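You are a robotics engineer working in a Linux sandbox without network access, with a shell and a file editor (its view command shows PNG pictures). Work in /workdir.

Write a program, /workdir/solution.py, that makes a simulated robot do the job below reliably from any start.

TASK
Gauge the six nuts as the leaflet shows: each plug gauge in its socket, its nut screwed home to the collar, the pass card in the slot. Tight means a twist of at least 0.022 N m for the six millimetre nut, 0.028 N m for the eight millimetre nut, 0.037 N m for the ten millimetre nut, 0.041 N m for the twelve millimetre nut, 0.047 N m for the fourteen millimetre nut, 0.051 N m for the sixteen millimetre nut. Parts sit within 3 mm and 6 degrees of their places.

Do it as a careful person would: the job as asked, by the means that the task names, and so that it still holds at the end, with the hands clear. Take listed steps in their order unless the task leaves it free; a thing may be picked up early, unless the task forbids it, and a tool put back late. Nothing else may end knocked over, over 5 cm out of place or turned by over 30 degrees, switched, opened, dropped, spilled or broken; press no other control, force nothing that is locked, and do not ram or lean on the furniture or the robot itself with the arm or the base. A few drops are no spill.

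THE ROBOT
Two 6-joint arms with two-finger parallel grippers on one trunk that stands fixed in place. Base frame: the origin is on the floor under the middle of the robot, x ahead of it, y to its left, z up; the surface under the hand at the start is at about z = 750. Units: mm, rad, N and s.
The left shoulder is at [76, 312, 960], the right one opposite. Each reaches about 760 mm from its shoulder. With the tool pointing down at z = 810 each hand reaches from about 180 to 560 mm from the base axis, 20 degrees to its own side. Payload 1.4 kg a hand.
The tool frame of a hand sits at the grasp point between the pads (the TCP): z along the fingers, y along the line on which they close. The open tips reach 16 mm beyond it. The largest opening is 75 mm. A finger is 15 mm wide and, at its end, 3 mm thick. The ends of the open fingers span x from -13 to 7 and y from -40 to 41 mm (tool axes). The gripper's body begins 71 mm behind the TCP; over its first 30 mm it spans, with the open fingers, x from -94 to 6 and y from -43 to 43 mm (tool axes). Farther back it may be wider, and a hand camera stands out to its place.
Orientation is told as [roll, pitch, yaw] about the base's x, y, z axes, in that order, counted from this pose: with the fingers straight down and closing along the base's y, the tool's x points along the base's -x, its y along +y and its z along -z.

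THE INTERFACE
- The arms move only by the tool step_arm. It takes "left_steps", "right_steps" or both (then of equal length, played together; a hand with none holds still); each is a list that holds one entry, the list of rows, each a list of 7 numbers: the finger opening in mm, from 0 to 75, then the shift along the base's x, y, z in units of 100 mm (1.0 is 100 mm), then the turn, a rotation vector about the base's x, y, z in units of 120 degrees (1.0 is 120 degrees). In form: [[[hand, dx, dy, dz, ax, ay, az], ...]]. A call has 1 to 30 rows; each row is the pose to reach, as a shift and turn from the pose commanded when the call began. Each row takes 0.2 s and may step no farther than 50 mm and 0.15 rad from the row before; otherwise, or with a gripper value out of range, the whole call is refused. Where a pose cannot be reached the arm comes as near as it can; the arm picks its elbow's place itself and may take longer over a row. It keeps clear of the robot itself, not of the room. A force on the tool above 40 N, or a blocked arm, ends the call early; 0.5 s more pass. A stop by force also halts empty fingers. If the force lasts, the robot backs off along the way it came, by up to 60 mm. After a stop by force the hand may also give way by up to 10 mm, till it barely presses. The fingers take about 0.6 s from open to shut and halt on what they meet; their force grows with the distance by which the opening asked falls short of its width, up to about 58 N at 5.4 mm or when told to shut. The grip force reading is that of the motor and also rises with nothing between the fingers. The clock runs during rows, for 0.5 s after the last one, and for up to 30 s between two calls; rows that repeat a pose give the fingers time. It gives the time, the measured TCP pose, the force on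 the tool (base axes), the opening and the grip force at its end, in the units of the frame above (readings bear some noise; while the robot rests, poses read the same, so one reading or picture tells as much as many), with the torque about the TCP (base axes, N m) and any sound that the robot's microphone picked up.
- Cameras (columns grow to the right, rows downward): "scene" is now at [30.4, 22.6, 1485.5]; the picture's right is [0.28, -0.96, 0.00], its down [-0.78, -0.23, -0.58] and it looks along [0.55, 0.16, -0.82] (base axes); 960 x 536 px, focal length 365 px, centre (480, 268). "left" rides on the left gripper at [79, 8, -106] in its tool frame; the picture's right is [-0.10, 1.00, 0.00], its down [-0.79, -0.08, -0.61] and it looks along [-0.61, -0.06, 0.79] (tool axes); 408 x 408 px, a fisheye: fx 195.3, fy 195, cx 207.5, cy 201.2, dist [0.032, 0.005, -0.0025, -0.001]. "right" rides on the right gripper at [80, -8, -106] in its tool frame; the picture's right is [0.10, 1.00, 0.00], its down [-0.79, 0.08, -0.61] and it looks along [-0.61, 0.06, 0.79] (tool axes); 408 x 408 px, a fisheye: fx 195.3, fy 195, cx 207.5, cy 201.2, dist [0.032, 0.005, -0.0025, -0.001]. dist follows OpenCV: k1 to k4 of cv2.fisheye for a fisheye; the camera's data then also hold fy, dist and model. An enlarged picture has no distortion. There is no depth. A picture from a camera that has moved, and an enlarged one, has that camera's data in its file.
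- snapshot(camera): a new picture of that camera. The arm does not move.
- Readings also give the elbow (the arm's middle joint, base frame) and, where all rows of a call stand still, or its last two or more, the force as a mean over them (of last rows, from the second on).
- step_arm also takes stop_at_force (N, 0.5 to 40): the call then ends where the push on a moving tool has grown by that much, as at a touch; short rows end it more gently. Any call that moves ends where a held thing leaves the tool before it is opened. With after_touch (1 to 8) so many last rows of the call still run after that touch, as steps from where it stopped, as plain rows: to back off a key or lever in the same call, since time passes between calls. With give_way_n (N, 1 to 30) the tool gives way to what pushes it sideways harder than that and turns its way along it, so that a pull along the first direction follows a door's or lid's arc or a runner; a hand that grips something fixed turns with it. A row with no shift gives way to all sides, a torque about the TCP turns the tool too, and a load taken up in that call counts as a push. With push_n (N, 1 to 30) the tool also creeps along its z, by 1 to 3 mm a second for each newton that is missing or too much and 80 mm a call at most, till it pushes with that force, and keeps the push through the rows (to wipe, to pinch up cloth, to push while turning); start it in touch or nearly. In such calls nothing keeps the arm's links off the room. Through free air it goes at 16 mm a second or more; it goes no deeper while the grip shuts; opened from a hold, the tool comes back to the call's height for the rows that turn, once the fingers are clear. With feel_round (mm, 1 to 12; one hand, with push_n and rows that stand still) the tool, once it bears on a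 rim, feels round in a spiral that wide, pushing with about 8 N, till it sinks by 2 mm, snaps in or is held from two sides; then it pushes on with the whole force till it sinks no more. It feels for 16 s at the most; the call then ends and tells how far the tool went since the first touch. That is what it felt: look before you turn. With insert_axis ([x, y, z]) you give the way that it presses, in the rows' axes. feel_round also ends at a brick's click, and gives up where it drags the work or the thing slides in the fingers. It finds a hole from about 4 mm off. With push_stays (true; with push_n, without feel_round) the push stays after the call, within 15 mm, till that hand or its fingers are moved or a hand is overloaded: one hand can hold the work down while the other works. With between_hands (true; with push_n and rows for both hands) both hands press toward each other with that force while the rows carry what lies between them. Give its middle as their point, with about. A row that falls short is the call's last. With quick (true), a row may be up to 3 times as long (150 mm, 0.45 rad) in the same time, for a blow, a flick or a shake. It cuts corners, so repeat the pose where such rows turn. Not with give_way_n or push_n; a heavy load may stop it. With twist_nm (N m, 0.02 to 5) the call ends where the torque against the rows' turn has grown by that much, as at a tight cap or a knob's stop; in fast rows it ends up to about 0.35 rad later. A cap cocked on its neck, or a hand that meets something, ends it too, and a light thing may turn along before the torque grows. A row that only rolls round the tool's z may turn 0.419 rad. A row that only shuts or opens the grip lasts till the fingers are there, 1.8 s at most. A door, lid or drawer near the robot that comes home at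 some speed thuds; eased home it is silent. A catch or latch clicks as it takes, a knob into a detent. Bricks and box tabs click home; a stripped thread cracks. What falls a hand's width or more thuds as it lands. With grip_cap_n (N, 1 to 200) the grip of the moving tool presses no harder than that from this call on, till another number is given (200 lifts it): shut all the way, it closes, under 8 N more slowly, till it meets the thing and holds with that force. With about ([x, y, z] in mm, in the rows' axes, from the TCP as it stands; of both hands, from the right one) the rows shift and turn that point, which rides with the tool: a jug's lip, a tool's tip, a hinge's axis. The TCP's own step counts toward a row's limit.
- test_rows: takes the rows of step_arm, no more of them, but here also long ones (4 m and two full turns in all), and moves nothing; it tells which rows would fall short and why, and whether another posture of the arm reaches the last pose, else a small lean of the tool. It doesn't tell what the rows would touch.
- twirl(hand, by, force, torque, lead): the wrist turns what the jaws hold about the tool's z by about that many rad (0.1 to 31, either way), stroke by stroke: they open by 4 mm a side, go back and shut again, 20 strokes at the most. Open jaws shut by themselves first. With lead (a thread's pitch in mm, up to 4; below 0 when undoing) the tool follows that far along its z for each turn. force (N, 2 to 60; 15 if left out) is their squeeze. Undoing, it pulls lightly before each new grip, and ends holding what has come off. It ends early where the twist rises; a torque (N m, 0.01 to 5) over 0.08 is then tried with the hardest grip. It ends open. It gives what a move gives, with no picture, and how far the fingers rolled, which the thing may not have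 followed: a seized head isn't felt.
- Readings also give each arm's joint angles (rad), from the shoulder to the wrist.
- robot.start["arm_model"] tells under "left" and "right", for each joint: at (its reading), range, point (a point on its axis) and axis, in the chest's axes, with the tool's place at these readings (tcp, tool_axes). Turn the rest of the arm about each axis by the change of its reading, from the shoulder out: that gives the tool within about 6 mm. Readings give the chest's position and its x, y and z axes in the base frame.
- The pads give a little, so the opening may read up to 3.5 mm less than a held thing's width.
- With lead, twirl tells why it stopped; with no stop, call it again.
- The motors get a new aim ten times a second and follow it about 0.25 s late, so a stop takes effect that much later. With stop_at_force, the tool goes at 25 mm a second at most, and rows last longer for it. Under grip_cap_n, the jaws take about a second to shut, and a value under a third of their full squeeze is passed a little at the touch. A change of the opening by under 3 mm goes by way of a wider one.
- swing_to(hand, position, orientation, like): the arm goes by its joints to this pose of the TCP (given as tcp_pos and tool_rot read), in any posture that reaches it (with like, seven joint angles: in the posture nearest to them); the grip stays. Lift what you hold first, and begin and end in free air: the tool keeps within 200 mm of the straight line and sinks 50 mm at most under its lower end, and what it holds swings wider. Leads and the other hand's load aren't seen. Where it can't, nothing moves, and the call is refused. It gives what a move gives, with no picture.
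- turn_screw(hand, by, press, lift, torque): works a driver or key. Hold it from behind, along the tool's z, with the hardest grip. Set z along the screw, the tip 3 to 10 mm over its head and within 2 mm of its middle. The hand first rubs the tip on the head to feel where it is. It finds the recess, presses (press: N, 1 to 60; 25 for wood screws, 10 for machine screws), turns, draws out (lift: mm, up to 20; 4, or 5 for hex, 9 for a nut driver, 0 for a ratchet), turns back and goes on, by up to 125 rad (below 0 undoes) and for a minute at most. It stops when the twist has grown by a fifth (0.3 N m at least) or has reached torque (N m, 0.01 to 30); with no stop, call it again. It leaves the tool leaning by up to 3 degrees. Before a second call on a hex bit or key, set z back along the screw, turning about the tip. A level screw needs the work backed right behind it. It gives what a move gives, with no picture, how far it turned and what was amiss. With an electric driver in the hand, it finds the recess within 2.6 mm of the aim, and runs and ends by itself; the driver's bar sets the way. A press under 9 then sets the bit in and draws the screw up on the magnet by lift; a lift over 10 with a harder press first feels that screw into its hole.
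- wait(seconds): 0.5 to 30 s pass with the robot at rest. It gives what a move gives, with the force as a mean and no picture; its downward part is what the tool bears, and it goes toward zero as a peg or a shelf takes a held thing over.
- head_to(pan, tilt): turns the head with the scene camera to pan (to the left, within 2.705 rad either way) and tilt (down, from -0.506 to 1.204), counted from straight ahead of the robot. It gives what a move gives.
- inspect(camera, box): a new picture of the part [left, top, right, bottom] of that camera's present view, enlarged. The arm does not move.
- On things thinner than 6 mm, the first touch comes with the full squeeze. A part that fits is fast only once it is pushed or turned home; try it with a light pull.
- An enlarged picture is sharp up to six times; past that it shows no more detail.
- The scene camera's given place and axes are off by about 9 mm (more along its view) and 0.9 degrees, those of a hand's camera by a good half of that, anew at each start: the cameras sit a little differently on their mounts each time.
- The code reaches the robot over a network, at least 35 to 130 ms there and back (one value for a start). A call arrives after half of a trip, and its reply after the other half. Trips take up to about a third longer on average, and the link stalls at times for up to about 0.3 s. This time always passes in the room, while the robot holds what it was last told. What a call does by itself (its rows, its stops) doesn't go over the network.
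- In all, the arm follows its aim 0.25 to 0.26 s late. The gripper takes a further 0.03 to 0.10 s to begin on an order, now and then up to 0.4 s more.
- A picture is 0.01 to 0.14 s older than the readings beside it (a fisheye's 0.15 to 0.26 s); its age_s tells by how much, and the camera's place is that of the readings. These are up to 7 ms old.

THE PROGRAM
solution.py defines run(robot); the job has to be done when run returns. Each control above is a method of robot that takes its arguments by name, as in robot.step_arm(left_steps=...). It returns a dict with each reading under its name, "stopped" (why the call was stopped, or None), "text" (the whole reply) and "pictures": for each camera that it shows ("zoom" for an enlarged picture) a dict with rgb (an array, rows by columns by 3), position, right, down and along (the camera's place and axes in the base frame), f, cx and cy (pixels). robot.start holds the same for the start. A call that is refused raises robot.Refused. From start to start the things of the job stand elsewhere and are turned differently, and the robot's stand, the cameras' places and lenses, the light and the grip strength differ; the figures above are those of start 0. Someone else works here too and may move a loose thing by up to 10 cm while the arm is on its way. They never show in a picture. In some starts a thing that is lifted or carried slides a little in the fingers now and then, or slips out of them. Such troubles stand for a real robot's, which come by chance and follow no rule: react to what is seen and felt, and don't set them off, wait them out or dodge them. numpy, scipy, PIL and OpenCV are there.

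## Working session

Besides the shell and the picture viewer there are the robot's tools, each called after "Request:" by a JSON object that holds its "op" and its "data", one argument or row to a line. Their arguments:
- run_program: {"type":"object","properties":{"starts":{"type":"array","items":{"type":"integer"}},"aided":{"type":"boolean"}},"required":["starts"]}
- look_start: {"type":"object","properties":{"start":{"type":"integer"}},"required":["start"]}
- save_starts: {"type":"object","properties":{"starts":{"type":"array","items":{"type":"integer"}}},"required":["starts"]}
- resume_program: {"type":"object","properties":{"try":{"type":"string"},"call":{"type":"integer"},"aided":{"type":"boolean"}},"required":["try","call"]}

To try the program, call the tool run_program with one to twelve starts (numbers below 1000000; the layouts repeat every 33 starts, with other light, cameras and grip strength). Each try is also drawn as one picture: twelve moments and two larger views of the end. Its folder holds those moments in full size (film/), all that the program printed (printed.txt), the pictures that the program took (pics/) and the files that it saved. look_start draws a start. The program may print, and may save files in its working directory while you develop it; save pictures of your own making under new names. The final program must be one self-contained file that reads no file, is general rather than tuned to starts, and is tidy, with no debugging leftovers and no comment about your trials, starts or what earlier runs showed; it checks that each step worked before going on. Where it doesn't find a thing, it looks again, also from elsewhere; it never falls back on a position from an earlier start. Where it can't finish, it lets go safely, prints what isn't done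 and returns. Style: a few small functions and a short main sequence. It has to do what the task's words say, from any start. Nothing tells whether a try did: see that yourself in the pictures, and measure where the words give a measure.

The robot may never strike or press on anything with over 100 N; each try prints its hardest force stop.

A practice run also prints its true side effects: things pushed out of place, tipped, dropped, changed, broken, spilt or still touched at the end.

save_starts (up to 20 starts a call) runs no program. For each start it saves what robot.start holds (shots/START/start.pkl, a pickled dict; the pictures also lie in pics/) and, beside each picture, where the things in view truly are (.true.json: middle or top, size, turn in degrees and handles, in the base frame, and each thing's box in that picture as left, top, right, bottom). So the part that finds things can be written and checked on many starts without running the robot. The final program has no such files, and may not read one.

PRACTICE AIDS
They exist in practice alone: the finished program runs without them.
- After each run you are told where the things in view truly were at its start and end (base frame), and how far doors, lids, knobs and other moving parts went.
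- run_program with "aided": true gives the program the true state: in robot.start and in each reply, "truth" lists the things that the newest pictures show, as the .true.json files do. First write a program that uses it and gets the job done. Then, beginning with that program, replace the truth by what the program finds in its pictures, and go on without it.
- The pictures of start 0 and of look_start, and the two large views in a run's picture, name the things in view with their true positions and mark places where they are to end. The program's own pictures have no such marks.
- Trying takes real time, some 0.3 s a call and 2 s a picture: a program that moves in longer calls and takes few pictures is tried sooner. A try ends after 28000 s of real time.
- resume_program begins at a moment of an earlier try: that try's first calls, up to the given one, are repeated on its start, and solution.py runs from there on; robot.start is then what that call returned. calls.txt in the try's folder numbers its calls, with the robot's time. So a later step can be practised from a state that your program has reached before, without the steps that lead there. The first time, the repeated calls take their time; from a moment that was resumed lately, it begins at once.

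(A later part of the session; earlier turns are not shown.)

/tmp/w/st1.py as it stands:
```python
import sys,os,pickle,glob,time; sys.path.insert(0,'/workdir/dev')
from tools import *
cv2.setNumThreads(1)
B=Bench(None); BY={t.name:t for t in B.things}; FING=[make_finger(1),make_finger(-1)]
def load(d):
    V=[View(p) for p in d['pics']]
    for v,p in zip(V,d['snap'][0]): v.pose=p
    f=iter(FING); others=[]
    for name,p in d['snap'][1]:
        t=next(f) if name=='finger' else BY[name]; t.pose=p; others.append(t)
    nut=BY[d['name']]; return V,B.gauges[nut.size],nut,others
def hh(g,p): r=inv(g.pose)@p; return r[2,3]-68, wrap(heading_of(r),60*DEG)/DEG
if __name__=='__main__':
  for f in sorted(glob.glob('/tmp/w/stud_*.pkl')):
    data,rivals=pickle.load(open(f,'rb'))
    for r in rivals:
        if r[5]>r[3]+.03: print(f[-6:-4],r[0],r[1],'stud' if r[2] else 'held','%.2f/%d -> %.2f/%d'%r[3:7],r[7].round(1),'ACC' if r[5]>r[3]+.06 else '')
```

```bash
cd /workdir/dev; cat p7_work.py
```

```text
# ---------------------------------------------------------------- seeing from the hand

IN_HAND = (.5, .7, 1, .004, .012, .002)
SLID = (2, .7, 8, .004, .02, .002)
IN_SOCKET = (.3, .3, .5, .012, .012, .04)
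ON_STUD = (.15, .15, 1, 0, 0, .1)
ALONG_STUD = (.2, .2, 1.2, 0, 0, .3)
EDGE_ON = (0, 3, 3, .015, .01, .015)


def refit(views, part, others, spread, wider=None):
    """Fit the part to the views; also seek it within the wider spread. Returns how well it fits."""
    before = part.pose
    align(views, {part: spread}, others, reaches=(5, 3, 2))
    quality, found = agreement(views, part, others)[0], part.pose
    if wider and quality < .93:
        part.pose = before
        part.pose = search(views[-1], [part], others, before @ up(part.pivot), wider) @ before
        align(views, {part: np.minimum(wider, np.multiply(spread, 3))}, others, reaches=(5, 3, 2))
        rival = agreement(views, part, others)[0]
        if rival > quality + .045 + .008 * apart(before @ up(part.pivot), part.pose @ up(part.pivot), 0):
            return rival
    part.pose = found
    return quality


def refit_standing(views, bench, part, others):
    """Fit a part where it stands. A fitted nut may be at any height of its stud. Returns how well it fits."""
    if part not in bench.fitted:
        return refit(views, part, others, IN_HOLE if part in bench.in_holder else ON_TABLE)
    gauge, heading, trials = bench.gauges[part.size], heading_of(part.pose), []
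    refit(views, gauge, others, IN_SOCKET)
    for height in np.linspace(COLLAR_TOP + .5, gauge.length - 1, 4):
        part.pose = gauge.pose @ up(height) @ spin(heading - heading_of(gauge.pose))
        refit(views, part, others, ON_STUD, ALONG_STUD)
        quality, count = agreement(views, part, others)
        if COLLAR_TOP - 1.5 < height_on(gauge, part) < gauge.length + 1:
            trials.append(((quality - .5) * count, quality, part.pose))
    _, quality, found = max(trials, key=lambda trial: trial[0], default=(0, 0, part.pose))
    part.pose = found @ spin(wrap(heading_of(found) - heading, np.pi / 3) + heading - heading_of(found))
    return quality


def height_on(gauge, nut):
    return apply(inv(gauge.pose), nut.pose[:3, 3])[2]


def locate(views, bench, base, others, tool):
    """Where the views of the base put the tool, which is believed to be near this pose, and how well they fit."""
    anchors, trials = [thing for thing in bench.group(base) if thing.pose is not None], []
    for doubt in (0, 1, 1, 1.7, 1.7):
        views[0].pose = tool @ views[0].on_hand
        if doubt:
            move = search(views[0], anchors, others, tool, doubt * np.repeat((6, .025), 3), (5 + doubt, 4, 3, 2))
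            views[0].pose = inv(move) @ views[0].pose
        align(views[:1], dict.fromkeys(anchors), others, (6, 6, 6, .04, .04, .04), (10, 6, 4))
        views[1].pose = views[0].pose @ inv(views[0].on_hand) @ views[1].on_hand
        align(views, dict.fromkeys(anchors), others, (3, 3, 3, .02, .02, .02), (5, 3, 2))
        trials.append((agreement(views, base, others)[0], views[0].pose @ inv(views[0].on_hand)))
        quality, seen = max(trials, key=lambda trial: trial[0])
        if quality > .9 or quality > .75 and sum(apart(seen, other) < 1.5 for _, other in trials) > 1:
            break
    return seen, quality


def sight(arm, bench, base, point):
    """Correct the arm by two pictures of the base around the point, check its load, and return the pictures."""
    arm.rest()
    views, others = [arm.view(point - (0, 0, 45), 105), arm.view(point, 60)], bench.things + arm.fingers
    if base and agreement(views, base, others)[1] > 25:
        seen, quality = locate(views, bench, base, others, arm.tool)
        if quality < .6 or not arm.learn(seen, np.inf if base is bench.fixture else 6):
            raise Trouble(f"the {base.name} is not where it was")
    for view in views:
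        view.pose = arm.tool @ view.on_hand
    if arm.held:
        if refit(views, arm.held, others, IN_HAND, SLID) < .5:
            raise Trouble(f"the {arm.held.name} is not in the hand")
        arm.in_hand = inv(arm.tool) @ arm.held.pose
    return views


# ---------------------------------------------------------------- moving things

def resting(arm):
    return hand_pose((190, 480 * arm.side, 1000), 0, 0)


def gateway(arm):
    return hand_pose((300, 300 * arm.side, 1000), 0, .3)


def travel(arm, goal, opening=None):
    """Pass over everything to a place above the goal."""
    arm.go(gateway(arm) if arm.parked else aloft(arm, arm.tool), aloft(arm, goal), opening=opening)
    arm.parked = False
    arm.check_load()


def park(*arms):
    for arm in arms:
        if not arm.parked:
            arm.go(aloft(arm, arm.tool), gateway(arm), resting(arm))
            arm.parked = True


def rise(arm, height):
    """Go straight up, in steps that are steered."""
    start = arm.tool
    for step in np.minimum(np.arange(9, height + 45, 9), height):
        arm.go(up(step) @ start)
        arm.steer(up(step) @ start, .6)
        if arm.tool[2, 3] - start[2, 3] > height - 2:
            break


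def lower(arm, goal, clear, press=12):
    """Go straight down to the goal, steering while more than `clear` above it, or till the arm's spring
    is pressed in by `press` mm. Returns how far above the goal the tool has stopped."""
    aim = height = arm.tool[2, 3] - goal[2, 3]
    while height > .5 and height - aim < press:
        if height > clear:
            arm.steer(up(height) @ goal)
        step = 2 if abs(height - clear) < 6 else 4
        arm.follow([up(aim - step * share) @ goal for share in (.5, 1)])
        aim, height = aim - step, arm.tool[2, 3] - goal[2, 3]
    return height


def choose_grip(arms, bench, part, heights, targets, sweep=(0,), mate=None):
    """The best grip with which the arm keeps clear of the robot itself. The other arm is put away."""
    if part.pose is None:
        raise Trouble(f"the {part.name} was not found")
    for _, arm, grip, source, target in grip_options(arms, bench, part, heights, targets, sweep, mate):
        park(*(other for other in arms if other is not arm))
        tools = [pose((-8, 0, -4)) @ place @ grip for place in [source] + [target @ spin(angle) for angle in sweep]]
        if arm.can_follow([gateway(arm), *(at for tool in tools for at in (aloft(arm, tool), tool))]):
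            part.pose = source
            return arm, grip, target
    raise Trouble(f"there is no room to move the {part.name}")


def approach(arm, bench, part, grip, opening):
    """Bring the open fingers round the part, looking at it twice on the way."""
    base = bench.base_of(part)
    travel(arm, part.pose @ grip, opening)
    for height in (None, 40):
        if height:
            arm.settle(up(height) @ part.pose @ grip, 2)
        views = sight(arm, bench, base, apply(part.pose, (0, 0, .6 * part.length)))
        if refit(views, part, bench.things + arm.fingers, bench.play(part)) < .5:
            raise Trouble(f"the {part.name} is not where it was")
    arm.go(up(12) @ part.pose @ grip)
    arm.steer(up(12) @ part.pose @ grip)
    arm.settle(part.pose @ grip, 1.2)


def close_on(arm, part, force):
    arm.grip(0, force)
    if abs(arm.gap - part.width) > 1.5:
        raise Trouble(f"the {part.name} was not gripped squarely")


def pick(arm, bench, part):
    close_on(arm, part, 60 if part in bench.in_holder else 25)
    bench.take(part)
    part.origin = part.pose
    arm.hold(part)
    rise(arm, 35)
    arm.check_load()


def release(arm):
    """Let the spring of the arm relax, then open the hand."""
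    part, arm.held = arm.held, None
    part.pivot = 0
    arm.follow([arm.tool] * 2)
    arm.grip(open_width(part))


def hand_over(giver, taker, bench):
    """Pass the card on in the air between the arms."""
    card, meeting = giver.held, pose((350, 0, CRUISE), (0, 0, -giver.side * np.pi / 2))
    travel(giver, meeting @ inv(giver.in_hand))
    giver.settle(meeting @ inv(giver.in_hand), 2)
    sight(giver, bench, None, apply(card.pose, (0, 0, 35)))
    card.pose, taker.parked = card.pose @ spin(np.pi), False
    taker.go(gateway(taker), card.pose @ TAKING @ up(-80), opening=22)
    for back in (45, 25):
        taker.settle(card.pose @ TAKING @ up(-back), 2)
        views = sight(taker, bench, None, apply(card.pose, (0, 0, 35)))
        if refit(views, card, giver.fingers + taker.fingers, EDGE_ON, EDGE_ON) < .5:
            raise Trouble("the card is not seen by the other hand")
    taker.settle(card.pose @ TAKING, 1.2)
    close_on(taker, card, 60)
    release(giver)
    taker.hold(card)
    giver.go(giver.tool @ up(-70), gateway(giver), resting(giver))
    giver.parked = True


def insert(arm, bench, place):
    """Lower the held gauge or card into its socket or slot; where it meets the rim, try a little to one side."""
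    part, depth = arm.held, FIXTURE_TOP - SOCKET_FLOOR
    point = apply(place, (0, 0, depth + 35))
    travel(arm, place @ inv(arm.in_hand))
    sight(arm, bench, bench.fixture, apply(part.pose, (0, 0, 15)))
    for aside in ((0, 0, 0), (2, 0, 0), (-2, 0, 0), (0, 1.5, 0), (0, -1.5, 0), (4, 0, 0), (-4, 0, 0)):
        arm.settle(up(depth + 14) @ place @ inv(arm.in_hand), 2)
        sight(arm, bench, bench.fixture, point)
        goal = place @ pose(aside) @ inv(arm.in_hand)
        arm.settle(up(depth + 8) @ goal, 1.2)
        if lower(arm, goal, depth + 1) < depth / 2:
            break
        rise(arm, depth + 14 + (place - part.pose)[2, 3])
    else:
        raise Trouble(f"the {part.name} does not go in")
    release(arm)
    part.pose = place = pose(place[:3, 3], (0, 0, heading_of(place)))
    rise(arm, 30)
    views = sight(arm, bench, bench.fixture, point)
    quality = refit(views, part, bench.things + arm.fingers, IN_SOCKET)
    if quality < .5 or norm(as_vector(inv(place) @ part.pose) * (1, 1, 1, 30, 30, 10)) > 3:
        part.pose = None
        raise Trouble(f"the {part.name} is not seated")
    bench.fitted.append(part)


def put_back(arm, bench):
    """Stand the held part where it was taken from."""
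    part = arm.held
    travel(arm, part.origin @ inv(arm.in_hand))
    arm.settle(up(35) @ part.origin @ inv(arm.in_hand), 2)
    try:
        sight(arm, bench, bench.holder if part in bench.holes else bench.tray, part.pose[:3, 3])
    finally:
        lower(arm, part.origin @ inv(arm.in_hand), HOLDER_TOP - HOLE_FLOOR + 1, 8)
        release(arm)


def withdraw(arm):
    """Get clear after a mishap, keeping a part that is still in the hand."""
    if arm.held and not arm.loaded():
        arm.held.pose, arm.held.pivot, arm.held = None, 0, None
    if not arm.parked:
        arm.follow([arm.tool] * 2)
        if not arm.held:
            arm.grip(min(arm.gap + 10, 75))
        with suppress(Trouble):
            rise(arm, np.clip(CRUISE - arm.tool[2, 3], 0, 40))
        park(arm)
```

```bash
cd /workdir/dev; cat p8*.py p9*.py
```

```text
# ---------------------------------------------------------------- screwing the nuts on

SWEEP = 30 * DEG
FINGER_TIGHT = 12  # N of grip; the jaws ride up the flats at more than twice the twist that is asked for


def on_stud(gauge, height, heading):
    return pose(apply(gauge.pose, (0, 0, height)), (0, 0, heading))


def look_at_stud(arm, bench, gauge):
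    return sight(arm, bench, bench.fixture, apply(gauge.pose, (0, 0, gauge.length)))


def is_caught(arm, bench, gauge):
    """Pull lightly: a nut that is in the thread takes the gauge along."""
    standing, start = gauge.pose, arm.tool
    rise(arm, 6)
    views = look_at_stud(arm, bench, gauge)
    fits = []
    for lift in (0, arm.tool[2, 3] - start[2, 3]):
        gauge.pose = up(lift) @ standing
        fits.append(refit(views, gauge, bench.things + arm.fingers, (.5, .5, 1, .015, .015, .06)))
    gauge.pose = standing
    if fits[1] > fits[0]:
        lower(arm, start, np.inf, 8)
    return fits[1] > fits[0]


def start_thread(arm, bench, gauge, heading):
    """Set the held nut on the stud, and turn it under a light push till the thread has caught."""
    nut = arm.held

    def hand(height, turn):
        return on_stud(gauge, gauge.length + height, heading + turn) @ inv(arm.in_hand)

    travel(arm, hand(0, SWEEP))
    sight(arm, bench, bench.fixture, nut.pose[:3, 3])
    for _ in range(5):
        arm.settle(hand(12, SWEEP), 2)
        refit(look_at_stud(arm, bench, gauge), gauge, bench.things + arm.fingers, IN_SOCKET)
        arm.settle(hand(5, SWEEP), 1)
        lower(arm, hand(-3, SWEEP), 3.5, 11)
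        pressed = (arm.goal - hand(0, SWEEP))[2, 3]
        arm.follow([hand(pressed, turn) for turn in np.linspace(SWEEP, -SWEEP, 9)])
        if is_caught(arm, bench, gauge):
            release(arm)
            bench.fitted.append(nut)
            thread_left(arm, bench, gauge, nut)
            return rise(arm, 25)
        arm.go(hand(12, -SWEEP))
    raise Trouble(f"the {nut.name} does not catch the thread")


def thread_left(arm, bench, gauge, nut):
    """How far the nut is from the collar."""
    views, others = look_at_stud(arm, bench, gauge), bench.things + arm.fingers
    height = apply(inv(gauge.pose), nut.pose[:3, 3])[2]
    refit(views, gauge, others, IN_SOCKET)
    nut.pose = gauge.pose @ up(height) @ spin(heading_of(nut.pose) - heading_of(gauge.pose))
    if refit(views, nut, others, ON_STUD, (.2, .2, 3, 0, 0, .3)) < .5:
        raise Trouble(f"the {nut.name} is not on its gauge")
    return apply(inv(gauge.pose), nut.pose[:3, 3])[2] - COLLAR_TOP


def stroke(arm, nut, arc, careful):
    """Swing the open hand back and turn the nut on by a sixth. Returns whether it forced the jaws apart."""
    arm.follow(between(arm.goal, arc[0]) + arc, open_width(nut, True))
    arm.steer(arc[-1], .5)
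    if not careful:
        arm.follow(arc[-1:] * 2 + arc[::-1], 0, grip_cap_n=FINGER_TIGHT)
        return False
    arm.grip(0, FINGER_TIGHT)
    narrowest = arm.gap
    for first in range(len(arc) - 2, 0, -2):
        arm.follow([arc[first], arc[first - 1]])
        if arm.gap - narrowest > .05 * nut.width:
            return True
        narrowest = min(narrowest, arm.gap)
    return False


def flats_from(heading, nut, lowest):
    """The turn from that heading, not below the lowest, at which the jaws are square to the nut's flats."""
    return (heading_of(nut.pose) - heading - lowest) % (2 * SWEEP) + lowest


def screw_home(arm, bench, nut, grip, heading):
    """Run the nut down to the collar, slowly at the last, till it has twice refused to turn there."""
    gauge, advance, refusals = bench.gauges[nut.size], PITCH[nut.size] / 6, 0
    approach(arm, bench, nut, spin(heading - SWEEP - heading_of(nut.pose)) @ grip, open_width(nut, True))
    left = thread_left(arm, bench, gauge, nut)
    for _ in range(14):
        quick = 0 if refusals else int(np.clip((left - .5) / advance, 0, 12))
        for start in [min(flats_from(heading, nut, -.3), SWEEP)] + [SWEEP] * ((quick or 6) - 1):
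            turns = np.linspace(-SWEEP, start, 9)
            arc = [on_stud(gauge, COLLAR_TOP + max(left, 0), heading + turn) @ grip for turn in turns]
            tight = stroke(arm, nut, arc, not quick)
            if tight:
                break
            left -= advance
        arm.grip(open_width(nut, True))
        nut.pose = on_stud(gauge, COLLAR_TOP + max(left, 0), heading_of(arm.tool @ inv(grip)))
        left = thread_left(arm, bench, gauge, nut)
        refusals = refusals + 1 if tight and left < .8 else 0
        if refusals == 2:
            return
    raise Trouble(f"the {nut.name} did not come tight at the collar")


def centre_gauge(arm, bench, nut, grip, heading):
    """Tightening has turned the gauge through the play of its socket: ease it back, together with its nut."""
    gauge = bench.gauges[nut.size]
    for allowed in (2.5, 2.5, 3.5, 5):
        off = wrap(heading_of(bench.fixture.pose) - heading_of(gauge.pose), 2 * SWEEP)
        if abs(off) < allowed * DEG:
            return
        square = heading + flats_from(heading, nut, -SWEEP - off / 2)
        arm.settle(on_stud(gauge, COLLAR_TOP, square) @ grip, 1.2)
        arm.grip(0, FINGER_TIGHT / 2)
        arm.go(on_stud(gauge, COLLAR_TOP, square + off) @ grip)
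        arm.grip(open_width(nut, True))
        gauge.pose, nut.pose = gauge.pose @ spin(off / 2), nut.pose @ spin(off / 2)
        thread_left(arm, bench, gauge, nut)
    raise Trouble(f"the {gauge.name} does not stand square in its socket")


# ---------------------------------------------------------------- the job

GAUGE_ORDER, NUT_ORDER = (16, 14, 12, 10, 8, 6), (12, 14, 16, 6, 8, 10)
GAUGE_GRIPS, CARD_GRIPS = (46, 52), (50, 53)  # the heights at which they may be held


def set_up(arms, bench):
    """Clear the head's view, and find the things."""
    for arm in arms:
        arm.go(resting(arm), opening=50)
        arm.calibrate()
    for head in HEAD_POSES:
        bench.look(*head)
        try:
            return bench.survey()
        except Trouble as trouble:
            print("Mishap:", trouble)
    raise Trouble("the things were not found on the bench")


def take_bearings(arms, bench, fixture):
    """Let each arm find itself over the fixture."""
    middle = apply(fixture.pose, (0, 0, FIXTURE_TOP))
    for arm in arms:
        toward = middle - (60, 300 * arm.side, middle[2])
        travel(arm, hand_pose(middle - 90 * unit(toward), np.arctan2(toward[1], toward[0]), .35))
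        sight(arm, bench, fixture, middle + (0, 0, 30))
        park(arm)


def fetch(arms, bench, part, heights, targets, **room):
    """Have the part in a hand. Returns the arm and the best of the targets."""
    for arm in arms:
        if arm.held is part:
            things = bench.obstacles(part, room.get("mate"))
            return arm, ease(arm, part, inv(arm.in_hand), targets, things, room.get("sweep", (0,)))[1]
    arm, grip, target = choose_grip(arms, bench, part, heights, targets, **room)
    approach(arm, bench, part, grip, open_width(part))
    pick(arm, bench, part)
    return arm, target


def seat_gauge(arms, bench, gauge):
    if gauge not in bench.fitted:
        arm, target = fetch(arms, bench, gauge, GAUGE_GRIPS, ways_round(bench.socket(gauge), 6))
        insert(arm, bench, target)


def slot_places(arm, bench):
    """The card in its slot, either way round. At the end of the arm's reach it leans a little towards the robot."""
    slot = bench.socket(bench.card)
    elbow = arm.joints_for(slot @ spin(np.pi) @ TAKING)[2]
    lean = np.interp(elbow, (.9, 1.1), (3 * DEG, 0))
    return ways_round(pose(slot[:3, 3], (0, -lean, 0)) @ spin(heading_of(slot)), 2)


def seat_card(arms, bench, card):
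    """Where neither arm reaches both the holder and the slot with ease, the left passes the card to the right."""
    left, right = arms
    targets = slot_places(right, bench)
    if card in bench.in_holder:
        direct = max([option[0] for option in grip_options(arms, bench, card, CARD_GRIPS, targets)], default=-3)
        if direct < min(2, ease(left, card, GIVING, [card.pose], bench.obstacles(card))[0]):
            park(right)
            approach(left, bench, card, GIVING, open_width(card))
            pick(left, bench, card)
    if left.held and ease(left, card, inv(left.in_hand), targets, bench.obstacles(card))[0] < -3:
        hand_over(left, right, bench)
    if card not in bench.fitted:
        arm, target = fetch(arms, bench, card, CARD_GRIPS, targets)
        insert(arm, bench, target)


def screw_on(arms, bench, nut):
    gauge = bench.gauges[nut.size]
    height, targets = max(.6 * nut.length, 15), ways_round(gauge.pose @ up(COLLAR_TOP), 24)
    room = dict(sweep=(-SWEEP, 0, SWEEP), mate=gauge)
    if nut not in bench.fitted:
        arm, target = fetch(arms, bench, nut, (height, height + 3, height + 6), targets, **room)
        start_thread(arm, bench, gauge, heading_of(target))
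    arm, grip, target = choose_grip(arms, bench, nut, (height,), targets, **room)
    screw_home(arm, bench, nut, grip, heading_of(target))
    centre_gauge(arm, bench, nut, grip, heading_of(target))
    rise(arm, 25)


def persist(arms, bench, step, part):
    """Do the step; after a mishap get clear, look at the bench again and take the step up anew."""
    for attempt in range(5):
        try:
            if attempt:
                for arm in reversed(arms):
                    withdraw(arm)
                bench.look(*HEAD_POSES[attempt // 2])
                bench.review()
            return step(arms, bench, part)
        except (Trouble, bench.robot.Refused) as trouble:
            print("Mishap:", trouble)
    raise Trouble(f"gave up at the {part.name}")


def stand_down(arms, bench):
    """End with empty hands, clear of everything."""
    for arm in reversed(arms):
        for move in (withdraw, lambda arm: arm.held and put_back(arm, bench), withdraw):
            try:
                move(arm)
            except (Trouble, bench.robot.Refused) as trouble:
                print("Mishap:", trouble)


def run(robot):
    bench, arms = Bench(robot), [Arm(robot, "left"), Arm(robot, "right")]
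    steps = [(seat_gauge, bench.gauges[size]) for size in GAUGE_ORDER]
    steps += [(screw_on, bench.nuts[size]) for size in NUT_ORDER] + [(seat_card, bench.card)]
    try:
        set_up(arms, bench)
        persist(arms, bench, take_bearings, bench.fixture)
        while steps:
            persist(arms, bench, *steps[0])
            steps.pop(0)
    except (Trouble, robot.Refused) as trouble:
        print("Stopped:", trouble)
    stand_down(arms, bench)
    print("Not done: " + ", ".join(part.name for _, part in steps) if steps else "All six nuts are gauged.")
```

```bash
cd /tmp/w; cat st2.py; python3 - <<'E'
import pickle,numpy as np
np.set_printoptions(precision=2,suppress=True,linewidth=150)
for s in (30,31):
    a=np.array(pickle.load(open(f'/tmp/w/st2_{s}.pkl','rb')))
    print(s,a.shape)
    print('oldq',np.percentile(a[:,4],[0,5,50]),'newq',np.percentile(a[:,5],[0,5,50]))
    d=a[:,7]-a[:,6]
    print('dh',np.percentile(np.abs(d),[50,90,99,100]),'dhead',np.percentile(np.abs(a[:,8]),[50,90,99,100]),'sec',np.percentile(a[:,9],[50,100]))
    print(a[(np.abs(d)>.5)|(np.abs(a[:,8])>5)|(a[:,5]<.6)])
E
```

```text
from st1 import *
B.fitted=list(B.nuts.values()); B.in_holder=[]
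res=[]
for s in sys.argv[1:]:
    data,_=pickle.load(open(f'/tmp/w/stud_{s}.pkl','rb'))
    for d in data:
        V,g,nut,others=load(d); old=hh(g,d['pose']); t=time.time()
        q=refit_standing(V,B,nut,others); new=hh(g,nut.pose); t=time.time()-t
        res.append((int(s),d['n'],nut.size,d['wide'],d['q'],q,old[0],new[0],wrap((heading_of(nut.pose)-heading_of(d['pose'])),60*DEG)/DEG,t))
pickle.dump(np.array(res),open(f'/tmp/w/st2_{sys.argv[1]}.pkl','wb'))
30 (386, 10)
oldq [0.72 0.78 0.89] newq [0.73 0.8  0.89]
dh [ 0.09  0.34  1.08 11.01] dhead [0.11 0.56 2.62 4.1 ] sec [1.06 1.24]
[[  30.    635.     14.      1.      0.73    0.77    7.39    6.27   -0.61    1.15]
 [  30.    663.     14.      1.      0.8     0.74   12.14    3.4    -0.86    1.13]
 [  30.    707.     14.      1.      0.74    0.78    0.2    11.21    0.32    1.14]
 [  30.    716.     14.      1.      0.75    0.81    0.21   10.04   -0.08    1.18]
 [  30.    781.     16.      0.      0.82    0.82   10.96   11.5     0.62    1.05]
 [  23.    810.     16.      0.      0.81    0.82   11.05   11.64   -0.16    1.07]
 [  23.    815.     16.      0.      0.8     0.81   10.89   11.56   -0.51    1.1 ]
 [  24.    579.     14.      0.      0.78    0.81   11.43   12.06    0.56    1.  ]
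 [  24.    647.     14.      1.      0.76    0.82    3.62    3.11    0.21    1.02]
 [  24.    771.     16.      0.      0.76    0.75   11.19   10.62   -0.35    1.03]
 [  24.    959.      6.      0.      0.72    0.74    5.54    4.91   -3.62    1.05]
 [  24.   1218.      8.      0.      0.89    0.9     8.15    7.07   -0.54    1.09]
 [  24.   1223.      8.      0.      0.92    0.94    8.3     7.39   -0.6     0.86]
 [  24.   1406.     10.      0.      0.9     0.94    8.8     8.17   -0.4     1.09]
 [  25.    423.     12.      0.      0.88    0.87    9.26    9.9     2.21    1.05]
 [  25.   1218.      8.      0.      0.83    0.85    6.66    7.27   -0.1     1.05]
 [  27.   1003.      6.      0.      0.79    0.83    6.42    5.7    -3.94    1.1 ]
 [  27.   1202.      8.      0.      0.91    0.9     7.41    8.1    -1.32    1.01]]
31 (380, 10)
oldq [0.51 0.75 0.87] newq [0.63 0.77 0.88]
dh [ 0.09  0.3   3.06 11.55] dhead [0.1  0.68 2.88 7.3 ] sec [1.07 1.25]
[[  28.   1005.      6.      0.      0.59    0.73    5.9     4.73   -7.3     1.19]
 [  29.    397.     12.      0.      0.82    0.82   10.14    9.45   -0.25    1.06]
 [  29.   1234.      8.      0.      0.74    0.75    6.92    7.67    0.34    1.08]
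 [  47.    605.     14.      0.      0.84    0.78   11.02   11.56   -0.32    1.07]
 [  47.    812.     16.      1.      0.79    0.82   11.72   10.7    -0.14    1.02]
 [  47.    990.      6.      1.      0.76    0.82    5.47    6.07    0.35    1.06]
 [  47.   1213.      8.      0.      0.79    0.78    6.55    7.47    0.03    1.07]
 [  50.    654.     14.      1.      0.73    0.68   11.47    9.55   -0.49    1.06]
 [  50.    710.     14.      1.      0.7     0.79    3.53   10.87   -0.29    1.05]
 [  50.    732.     14.      1.      0.68    0.79    0.41    9.85    0.54    1.07]
 [  50.    741.     14.      1.      0.71    0.73    0.3    11.85   -1.03    1.08]
 [  50.    749.     14.      1.      0.51    0.63    0.19   10.38   -4.72    1.05]]
```

```bash
cd /workdir/dev; cat p1_geom.py p2_models.py p3_vision.py
```

```text
"""First off thread check: six plug gauges into their sockets, six nuts home to the collars, the pass card in its slot.

The head camera finds the things by fitting their known shapes to edges. Each hand's camera does the same close up,
which shows how far the soft arm truly is from its readings, and whether a step has worked.
"""
from contextlib import suppress
from itertools import product

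import cv2
import numpy as np
from numpy.linalg import inv, norm
from scipy.spatial import ConvexHull
from scipy.spatial.transform import Rotation

DEG = np.pi / 180
RANDOM = np.random.default_rng(0)


# ---------------------------------------------------------------- poses (4 x 4, mm)

def pose(shift=(0, 0, 0), turn=(0, 0, 0)):
    T = np.eye(4)
    T[:3, :3] = cv2.Rodrigues(np.array(turn, float))[0]
    T[:3, 3] = shift
    return T


def nudge(x):
    return pose(x[:3], x[3:6])


def as_vector(T):
    return np.r_[T[:3, 3], Rotation.from_matrix(T[:3, :3]).as_rotvec()]


def apart(a, b, lever=100):
    """The distance between two poses, with their turn counted at the end of a lever."""
    return norm(as_vector(inv(a) @ b) * np.repeat((1, lever), 3))


def apply(T, points):
    return np.asarray(points) @ T[:3, :3].T + T[:3, 3]


def unit(v):
    return v / np.maximum(norm(v, axis=-1, keepdims=True), 1e-9)


def up(height):
    return pose((0, 0, height))


def spin(angle):
    return pose(turn=(0, 0, angle))


def heading_of(T):
    return np.arctan2(T[1, 0], T[0, 0])


def wrap(angle, period=2 * np.pi):
    return (angle + period / 2) % period - period / 2


def solve(misfit, start, spread, tolerance, rounds=3):
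    """Robust least squares; the unknowns are expected within `spread` of zero."""
    x = np.array(start, float)
    for _ in range(rounds):
        r = misfit(x)
        J = np.stack([(misfit(x + 1e-4 * e) - r) / 1e-4 for e in np.eye(len(x))], 1)
        weighted = J.T / (1 + (r / tolerance) ** 2)
        x -= np.linalg.solve(weighted @ J + np.diag(spread ** -2.0), weighted @ r + x / spread ** 2)
    return x


# ---------------------------------------------------------------- shapes of the things

TABLE = 750.0
SIZES = (6, 8, 10, 12, 14, 16)
PITCH = dict(zip(SIZES, (1.0, 1.25, 1.5, 1.75, 2.0, 2.0)))
NUT_FLATS = dict(zip(SIZES, (10, 13, 17, 19, 22, 24)))
SOCKETS = dict(zip(SIZES, [(u, v) for v in (-22, 38) for u in (-80, -25, 30)]))
SLOT = (82.2, 8)
HOLES = dict(zip(SIZES, ((28, 80), (28, -30), (28, 25), (-28, 80), (-28, -30), (-28, 25))))
CARD_HOLE = (0, -82)
FIXTURE_TOP, SOCKET_FLOOR, HOLDER_TOP, HOLE_FLOOR, TRAY_FLOOR = 32.0, 7.0, 26.0, 6.0, 3.0
HEX_LENGTH, COLLAR_TOP = 60.0, 68.0


class Body:
    """Edges (point, direction, radius of rounding) to look for, and convex solids that hide and block."""
    pivot = 0  # the height about which it tilts

    def __init__(self, name, edges, solids, width=0, ways=6, skin=.15, size=0):
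        self.name, self.size, self.edges = name, size, np.vstack(edges)
        self.pose = self.origin = None
        self.skin = skin  # edges that lie no deeper than this in its own solids are in sight
        self.width, self.ways = width, ways  # across the faces to grip, and how many such faces there are
        self.planes = [np.unique(ConvexHull(s).equations.round(4), axis=0) for s in solids]
        self.corners = np.vstack(solids)
        self.length = self.corners[:, 2].max()

    def outline(self, eye):
        point, along, radius = self.edges[:, :3], self.edges[:, 3:6], self.edges[:, 6:]
        bulge = radius * unit(np.cross(along, apply(inv(self.pose), eye) - point))
        sharp = bulge[:, 2] > -2.5  # the underside of a rounded rim fades into its shadow
        return (point + bulge)[sharp], along[sharp]


def ngon(radius, z, count=12, at=(0, 0)):
    angle = np.arange(count) * 2 * np.pi / count
    return np.c_[at[0] + radius * np.cos(angle), at[1] + radius * np.sin(angle), np.full(count, z)]


def hexagon(flats, z, at=(0, 0)):
    return ngon(flats / 3 ** .5, z, 6, at)


def rectangle(width, length, z, at=(0, 0)):
    return np.array([(at[0] + u * width / 2, at[1] + v * length / 2, z)
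                     for u, v in ((-1, -1), (1, -1), (1, 1), (-1, 1))])


def lines(starts, ends, count, trim=.15, radius=0):
    starts, ends = np.array(starts, float), np.array(ends, float)
    share = np.linspace(trim, 1 - trim, count)[:, None, None]
    points = (starts + share * (ends - starts)).reshape(-1, 3)
    return np.c_[points, np.tile(unit(ends - starts), (count, 1)), np.full(len(points), radius)]


def loop(corners, count, trim=.15, radius=0):
    return lines(corners, np.roll(corners, -1, 0), count, trim, radius)


def circle(radius, z, count=20, at=(0, 0)):
    points = ngon(radius, z, count, at)
    return np.c_[points, unit(np.cross((0, 0, 1), points - (*at, z))), np.zeros(count)]


def barrel(radius, low, high, count):
    return np.vstack([lines([(0, 0, low)], [(0, 0, high)], count, .2, r) for r in (radius, -radius)])


def prism(base, height):
    return np.vstack([base, base + (0, 0, height)])


def make_fixture():
    z = FIXTURE_TOP
    edges = [loop(rectangle(219.2, 129.2, z), 30, .03), loop(rectangle(38, 7.5, z, SLOT), 4, .25)]
    for size, (u, v) in SOCKETS.items():
        edges += [loop(hexagon(size + 8.45, z, (u, v)), 3, .25), loop(rectangle(30, 13, z, (u, v - 23.9)), 5)]
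    return Body("fixture", edges, [prism(rectangle(220, 130, 0), z)])


def make_holder():
    z = HOLDER_TOP
    edges = [loop(rectangle(109.4, 219.4, z), 40, .03)]
    edges += [circle((size + 5) / 3 ** .5 + 1.5, z, 16, at) for size, at in HOLES.items()]
    return Body("holder", edges, [prism(rectangle(110, 220, 0), z)])


def make_tray():
    rim = 7.5
    centres = rectangle(106.4, 166.4, 9.6)
    arcs = [centre + np.roll(ngon(13, 0, 16), 8 - 4 * k, 0)[:5] for k, centre in enumerate(centres)]
    edges = [lines(arc[:-1], arc[1:], 2, .25, rim) for arc in arcs]
    edges.append(lines([arc[-1] for arc in arcs], [arc[0] for arc in arcs[1:] + arcs[:1]], 40, .02, rim))
    rings = np.array([rectangle(width, width + 60, z) for width, z in ((104, 3), (124, 16), (145, 16), (145, 3))])
    walls = [rings[:, [k - 1, k]].reshape(-1, 3) for k in range(4)]
    return Body("tray", edges, [prism(rectangle(120, 180, 0), TRAY_FLOOR), *walls], skin=20)


def gauge_length(size):
    return COLLAR_TOP + 2 + 5 * PITCH[size]


def make_gauge(size):
    flats, top = size + 5, gauge_length(size)
    hexed, collar, wide, thread = HEX_LENGTH, COLLAR_TOP, size / 2 + 1.7, size / 2 - .23
    tip = .48 * PITCH[size]
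    edges = [lines(hexagon(flats, 0), hexagon(flats, hexed), 14, .05), loop(hexagon(flats, .5), 4, .25),
             barrel(wide, hexed, collar, 5), barrel(thread, collar, top - tip, 4),
             circle(wide, hexed), circle(wide, collar), circle(thread - tip, top)]
    solids = [prism(hexagon(flats, 0), hexed), prism(ngon(wide, hexed), collar - hexed),
              np.vstack([ngon(thread, collar), ngon(thread, top - tip), ngon(thread - tip, top)])]
    return Body(f"M{size} gauge", edges, solids, flats, size=size)


def make_nut(size):
    flats, length = NUT_FLATS[size], 3 * size
    cut = .06 * flats
    face = flats / 2 - .23
    edges = [lines(hexagon(flats, cut), hexagon(flats, length - cut), 12, .08),
             circle(face, 0, 30), circle(face, length, 30), circle(size * .51, length, 24)]
    solid = np.vstack([ngon(face, 0), hexagon(flats, cut), hexagon(flats, length - cut), ngon(face, length)])
    return Body(f"M{size} nut", edges, [solid], flats, size=size)


def make_card():
    foot, top = rectangle(34, 4, 0), rectangle(34, 4, 62)
    return Body("pass card", [lines(foot, top, 14, .05), loop(foot, 8), loop(top, 8)], [np.vstack([foot, top])], 4, 2)


def make_finger(side):
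    """One finger in the tool's frame, with the hand shut."""
    flip = (1, side, 1)
    starts = np.array([(-2.8, .1, 17.6), (-17, 0, 2.8), (5.9, 3.7, 10), (6.2, 7.5, -11.9), (5, .2, 16.2)]) * flip
    ends = np.array([(-17, 0, 2.8), (-52.8, 2.4, -37.2), (6.2, 7.5, -11.9), (6.8, 25.2, -55.7), (5, 3, 17.4)]) * flip
    edges = [lines([a], [b], count, .1) for a, b, count in zip(starts, ends, (5, 14, 10, 12, 4))]
    tip, waist, root = (np.array([(x, y, z) for x in (back, 6.5) for y in (0, thick)]) * flip
                        for back, thick, z in ((-1, 3, 16), (-29, 7.5, -12), (-83, 31, -71)))
    return Body("finger", edges, [np.vstack([tip, waist]), np.vstack([waist, root])], skin=20)


# ---------------------------------------------------------------- fitting shapes to pictures

class View:
    """One undistorted picture. Its `pose` is where the camera is believed to be."""

    def __init__(self, picture):
        self.pose = pose(picture["position"])
        axes = np.array([picture["right"], picture["down"], picture["along"]]).T
        self.pose[:3, :3] = Rotation.from_matrix(axes).as_matrix()
        self.focal, self.centre = picture["f"], np.array([picture["cx"], picture["cy"]]) - .5
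        self.image = cv2.GaussianBlur(np.float32(picture["rgb"]), (0, 0), .7)
        self.size = np.array(self.image.shape[1::-1])

    def project(self, points):
        return points[..., :2] / np.maximum(points[..., 2:], 1) * self.focal + self.centre

    def pixels(self, points):
        return self.project(apply(inv(self.pose), points))

    def colours(self, pixels):
        pixels = np.float32(pixels)
        return cv2.remap(self.image, pixels[..., 0], pixels[..., 1], cv2.INTER_LINEAR, borderMode=cv2.BORDER_REPLICATE)

    def inside(self, pixels, margin=3):
        return ((pixels > margin) & (pixels < self.size - 1 - margin)).all(-1)

    def nearest_edges(self, pixels, normals, reach):
        """How far along each normal the likeliest edge lies, and its contrast."""
        steps = np.arange(-reach - 2, reach + 2.1, .5)
        rays = pixels[:, None] + steps[:, None] * normals[:, None]
        profile = sum(self.colours(rays + k * normals[:, None, ::-1] * (-1, 1)) for k in (-1.2, 0, 1.2)) / 3
        slope, steps = norm(profile[:, 4:] - profile[:, :-4], axis=2) / 2, steps[3:-3]
        before, here, after = slope[:, :-2], slope[:, 1:-1], slope[:, 2:]
        merit = (here >= before) * (here > after) * here / (here + 15) * np.exp(-.85 * (steps / reach) ** 2)
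        best = np.arange(len(pixels)), merit.argmax(1)
        between = .25 * (before - after)[best] / np.minimum((before + after - 2 * here)[best], -1e-6)
        found = merit[best] > 0
        return np.where(found, steps[best[1]] + between, 0), found * here[best]

    def edge_maps(self, blur):
        """For eight directions, how near each pixel is to an edge that faces that way."""
        gx, gy = (cv2.Sobel(self.image, cv2.CV_32F, *order) / 8 for order in ((1, 0), (0, 1)))
        xx, xy, yy = (gx * gx).sum(2), (gx * gy).sum(2), (gy * gy).sum(2)
        disc = cv2.getStructuringElement(cv2.MORPH_ELLIPSE, (2 * int(blur) + 1,) * 2)
        maps = []
        for c, s in np.float32([(np.cos(a), np.sin(a)) for a in np.arange(8) * np.pi / 8]):
            power = xx * c * c + 2 * xy * c * s + yy * s * s
            strength = (power / (xx + yy + 1e-3)) ** 4 * power / (power + 25)
            maps.append(cv2.GaussianBlur(cv2.dilate(strength, disc), (0, 0), blur))
        return np.array(maps) - np.mean(maps, 0)


def hidden(points, eye, body, margin):
    """Which sight lines pass through the body, grown by the margin."""
    to_body = inv(body.pose)
    points, eye = apply(to_body, points), apply(to_body, eye)
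    blocked = np.zeros(len(points), bool)
    for planes in body.planes:
        start = points @ planes[:, :3].T + planes[:, 3] - margin
        rate = (eye - points) @ planes[:, :3].T + 1e-9
        enter = np.where(rate < 0, -start / rate, 0).max(1).clip(0)
        blocked |= enter < np.where(rate > 0, -start / rate, 1).min(1).clip(None, 1)
    return blocked


def visible_edges(view, body, others, margin=0):
    """Pairs of neighbouring points on the body's edges in sight, in the body's frame."""
    eye = view.pose[:3, 3]
    local, along = body.outline(eye)
    points = apply(body.pose, local)
    keep = view.inside(view.pixels(points), 3 - margin) & (apply(inv(view.pose), points)[:, 2] > 30)
    keep[keep] = ~hidden(points[keep], eye, body, -body.skin)
    for other in others:
        if other is not body and other.pose is not None:
            keep[keep] = ~hidden(points[keep], eye, other, -.3 if other.name in ("holder", "tray", "fixture") else 1)
    return local[keep], local[keep] + .1 * along[keep]


def match_edges(view, body, others, reach):
    """The body's edge points in sight, with the pixel, normal and weight of the edge found for each."""
    local, ahead = visible_edges(view, body, others)
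    if not len(local):
        return local, np.zeros((0, 2)), np.zeros((0, 2)), np.zeros(0)
    pixels = view.pixels(apply(body.pose, local))
    normals = unit(view.pixels(apply(body.pose, ahead)) - pixels)[:, ::-1] * (1, -1)
    offset, contrast = view.nearest_edges(pixels, normals, reach)
    return local, pixels + offset[:, None] * normals, normals, (contrast > 2) * contrast / (contrast + 8)


def align(views, loose, others, camera=None, reaches=(10, 6, 4, 2.5, 2)):
    """Move the camera (within the spread `camera`) and the bodies in `loose` ({body: spread, or None
    to hold it}) till their edges lie on those in the views, which were all taken from one place."""
    spreads = {key: np.array(s, float) for key, s in [("camera", camera), *loose.items()] if s is not None}
    free = {key: np.flatnonzero(s) for key, s in spreads.items()}
    origin = {"camera": views[0].pose, **{body: body.pose for body in loose}}
    spread = np.concatenate([spreads[key][free[key]] for key in free])
    turned = {view: inv(view.pose) @ views[0].pose for view in views}

    def poses(x):
        moved, used = dict(origin), 0
        for key, index in free.items():
            step = np.zeros(6)
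            step[index], used = x[used:used + len(index)], used + len(index)
            pivot = getattr(key, "pivot", 0)
            moved[key] = origin[key] @ up(pivot) @ nudge(step) @ up(-pivot)
        return moved

    def misfit(x):
        moved = poses(x)
        to_camera = inv(moved["camera"])
        return np.concatenate([weight * ((view.project(apply(turned[view] @ to_camera @ moved[body], local)) - found)
                                         * normals).sum(1) for view, body, (local, found, normals, weight) in matches])

    x = np.zeros(len(spread))
    for reach in reaches:
        matches = [(view, body, match_edges(view, body, others, reach)) for view in views for body in loose]
        x = solve(misfit, x, spread, reach / 4)
        moved = poses(x)
        for view in views:
            view.pose = moved["camera"] @ inv(turned[view])
        for body in loose:
            body.pose = moved[body]


def agreement(views, body, others):
    """The share of the body's edge points in sight that lie on an edge, and their number."""
    hits = []
    for view in views:
        local, found, _, weight = match_edges(view, body, others, 3)
        hits += list((norm(view.pixels(apply(body.pose, local)) - found, axis=1) < 1.2) & (weight > 0))
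    return sum(hits) / max(len(hits), 1), len(hits)


def search(view, bodies, others, centre, spread, blurs=(8, 5, 3, 2)):
    """The rigid move of the bodies, about the frame `centre`, that lays most of their edges on the view's."""
    pairs = [[apply(inv(centre) @ body.pose, p) for p in visible_edges(view, body, others, 40)] for body in bodies]
    points, ahead = (np.vstack(p) for p in zip(*pairs))
    chosen = RANDOM.permutation(len(points))[:200]
    to_camera, moves = inv(view.pose) @ centre, np.zeros((1, 6))
    for blur, scale, count in zip(blurs, (1, .3, .12, .05), (4000, 2000, 1500, 1000)):
        moves = moves[RANDOM.integers(len(moves), size=count)] + RANDOM.normal(size=(count, 6)) * spread * scale
        turns = (to_camera[:3, :3] @ Rotation.from_rotvec(moves[:, 3:]).as_matrix()).transpose(0, 2, 1)
        a, b = (view.project(p[chosen] @ turns + apply(to_camera, moves[:, None, :3])) for p in (points, ahead))
        facing = np.round(np.arctan2(a[..., 0] - b[..., 0], b[..., 1] - a[..., 1]) * 8 / np.pi).astype(int) % 8
        column, row = np.clip(np.round(a), 0, view.size - 1).astype(int).transpose(2, 0, 1)
        score = (view.edge_maps(blur)[facing, row, column] * view.inside(a, 0)).sum(1)
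        moves = moves[np.argsort(-score)[:30]]
    return centre @ nudge(moves[0]) @ inv(centre)
```

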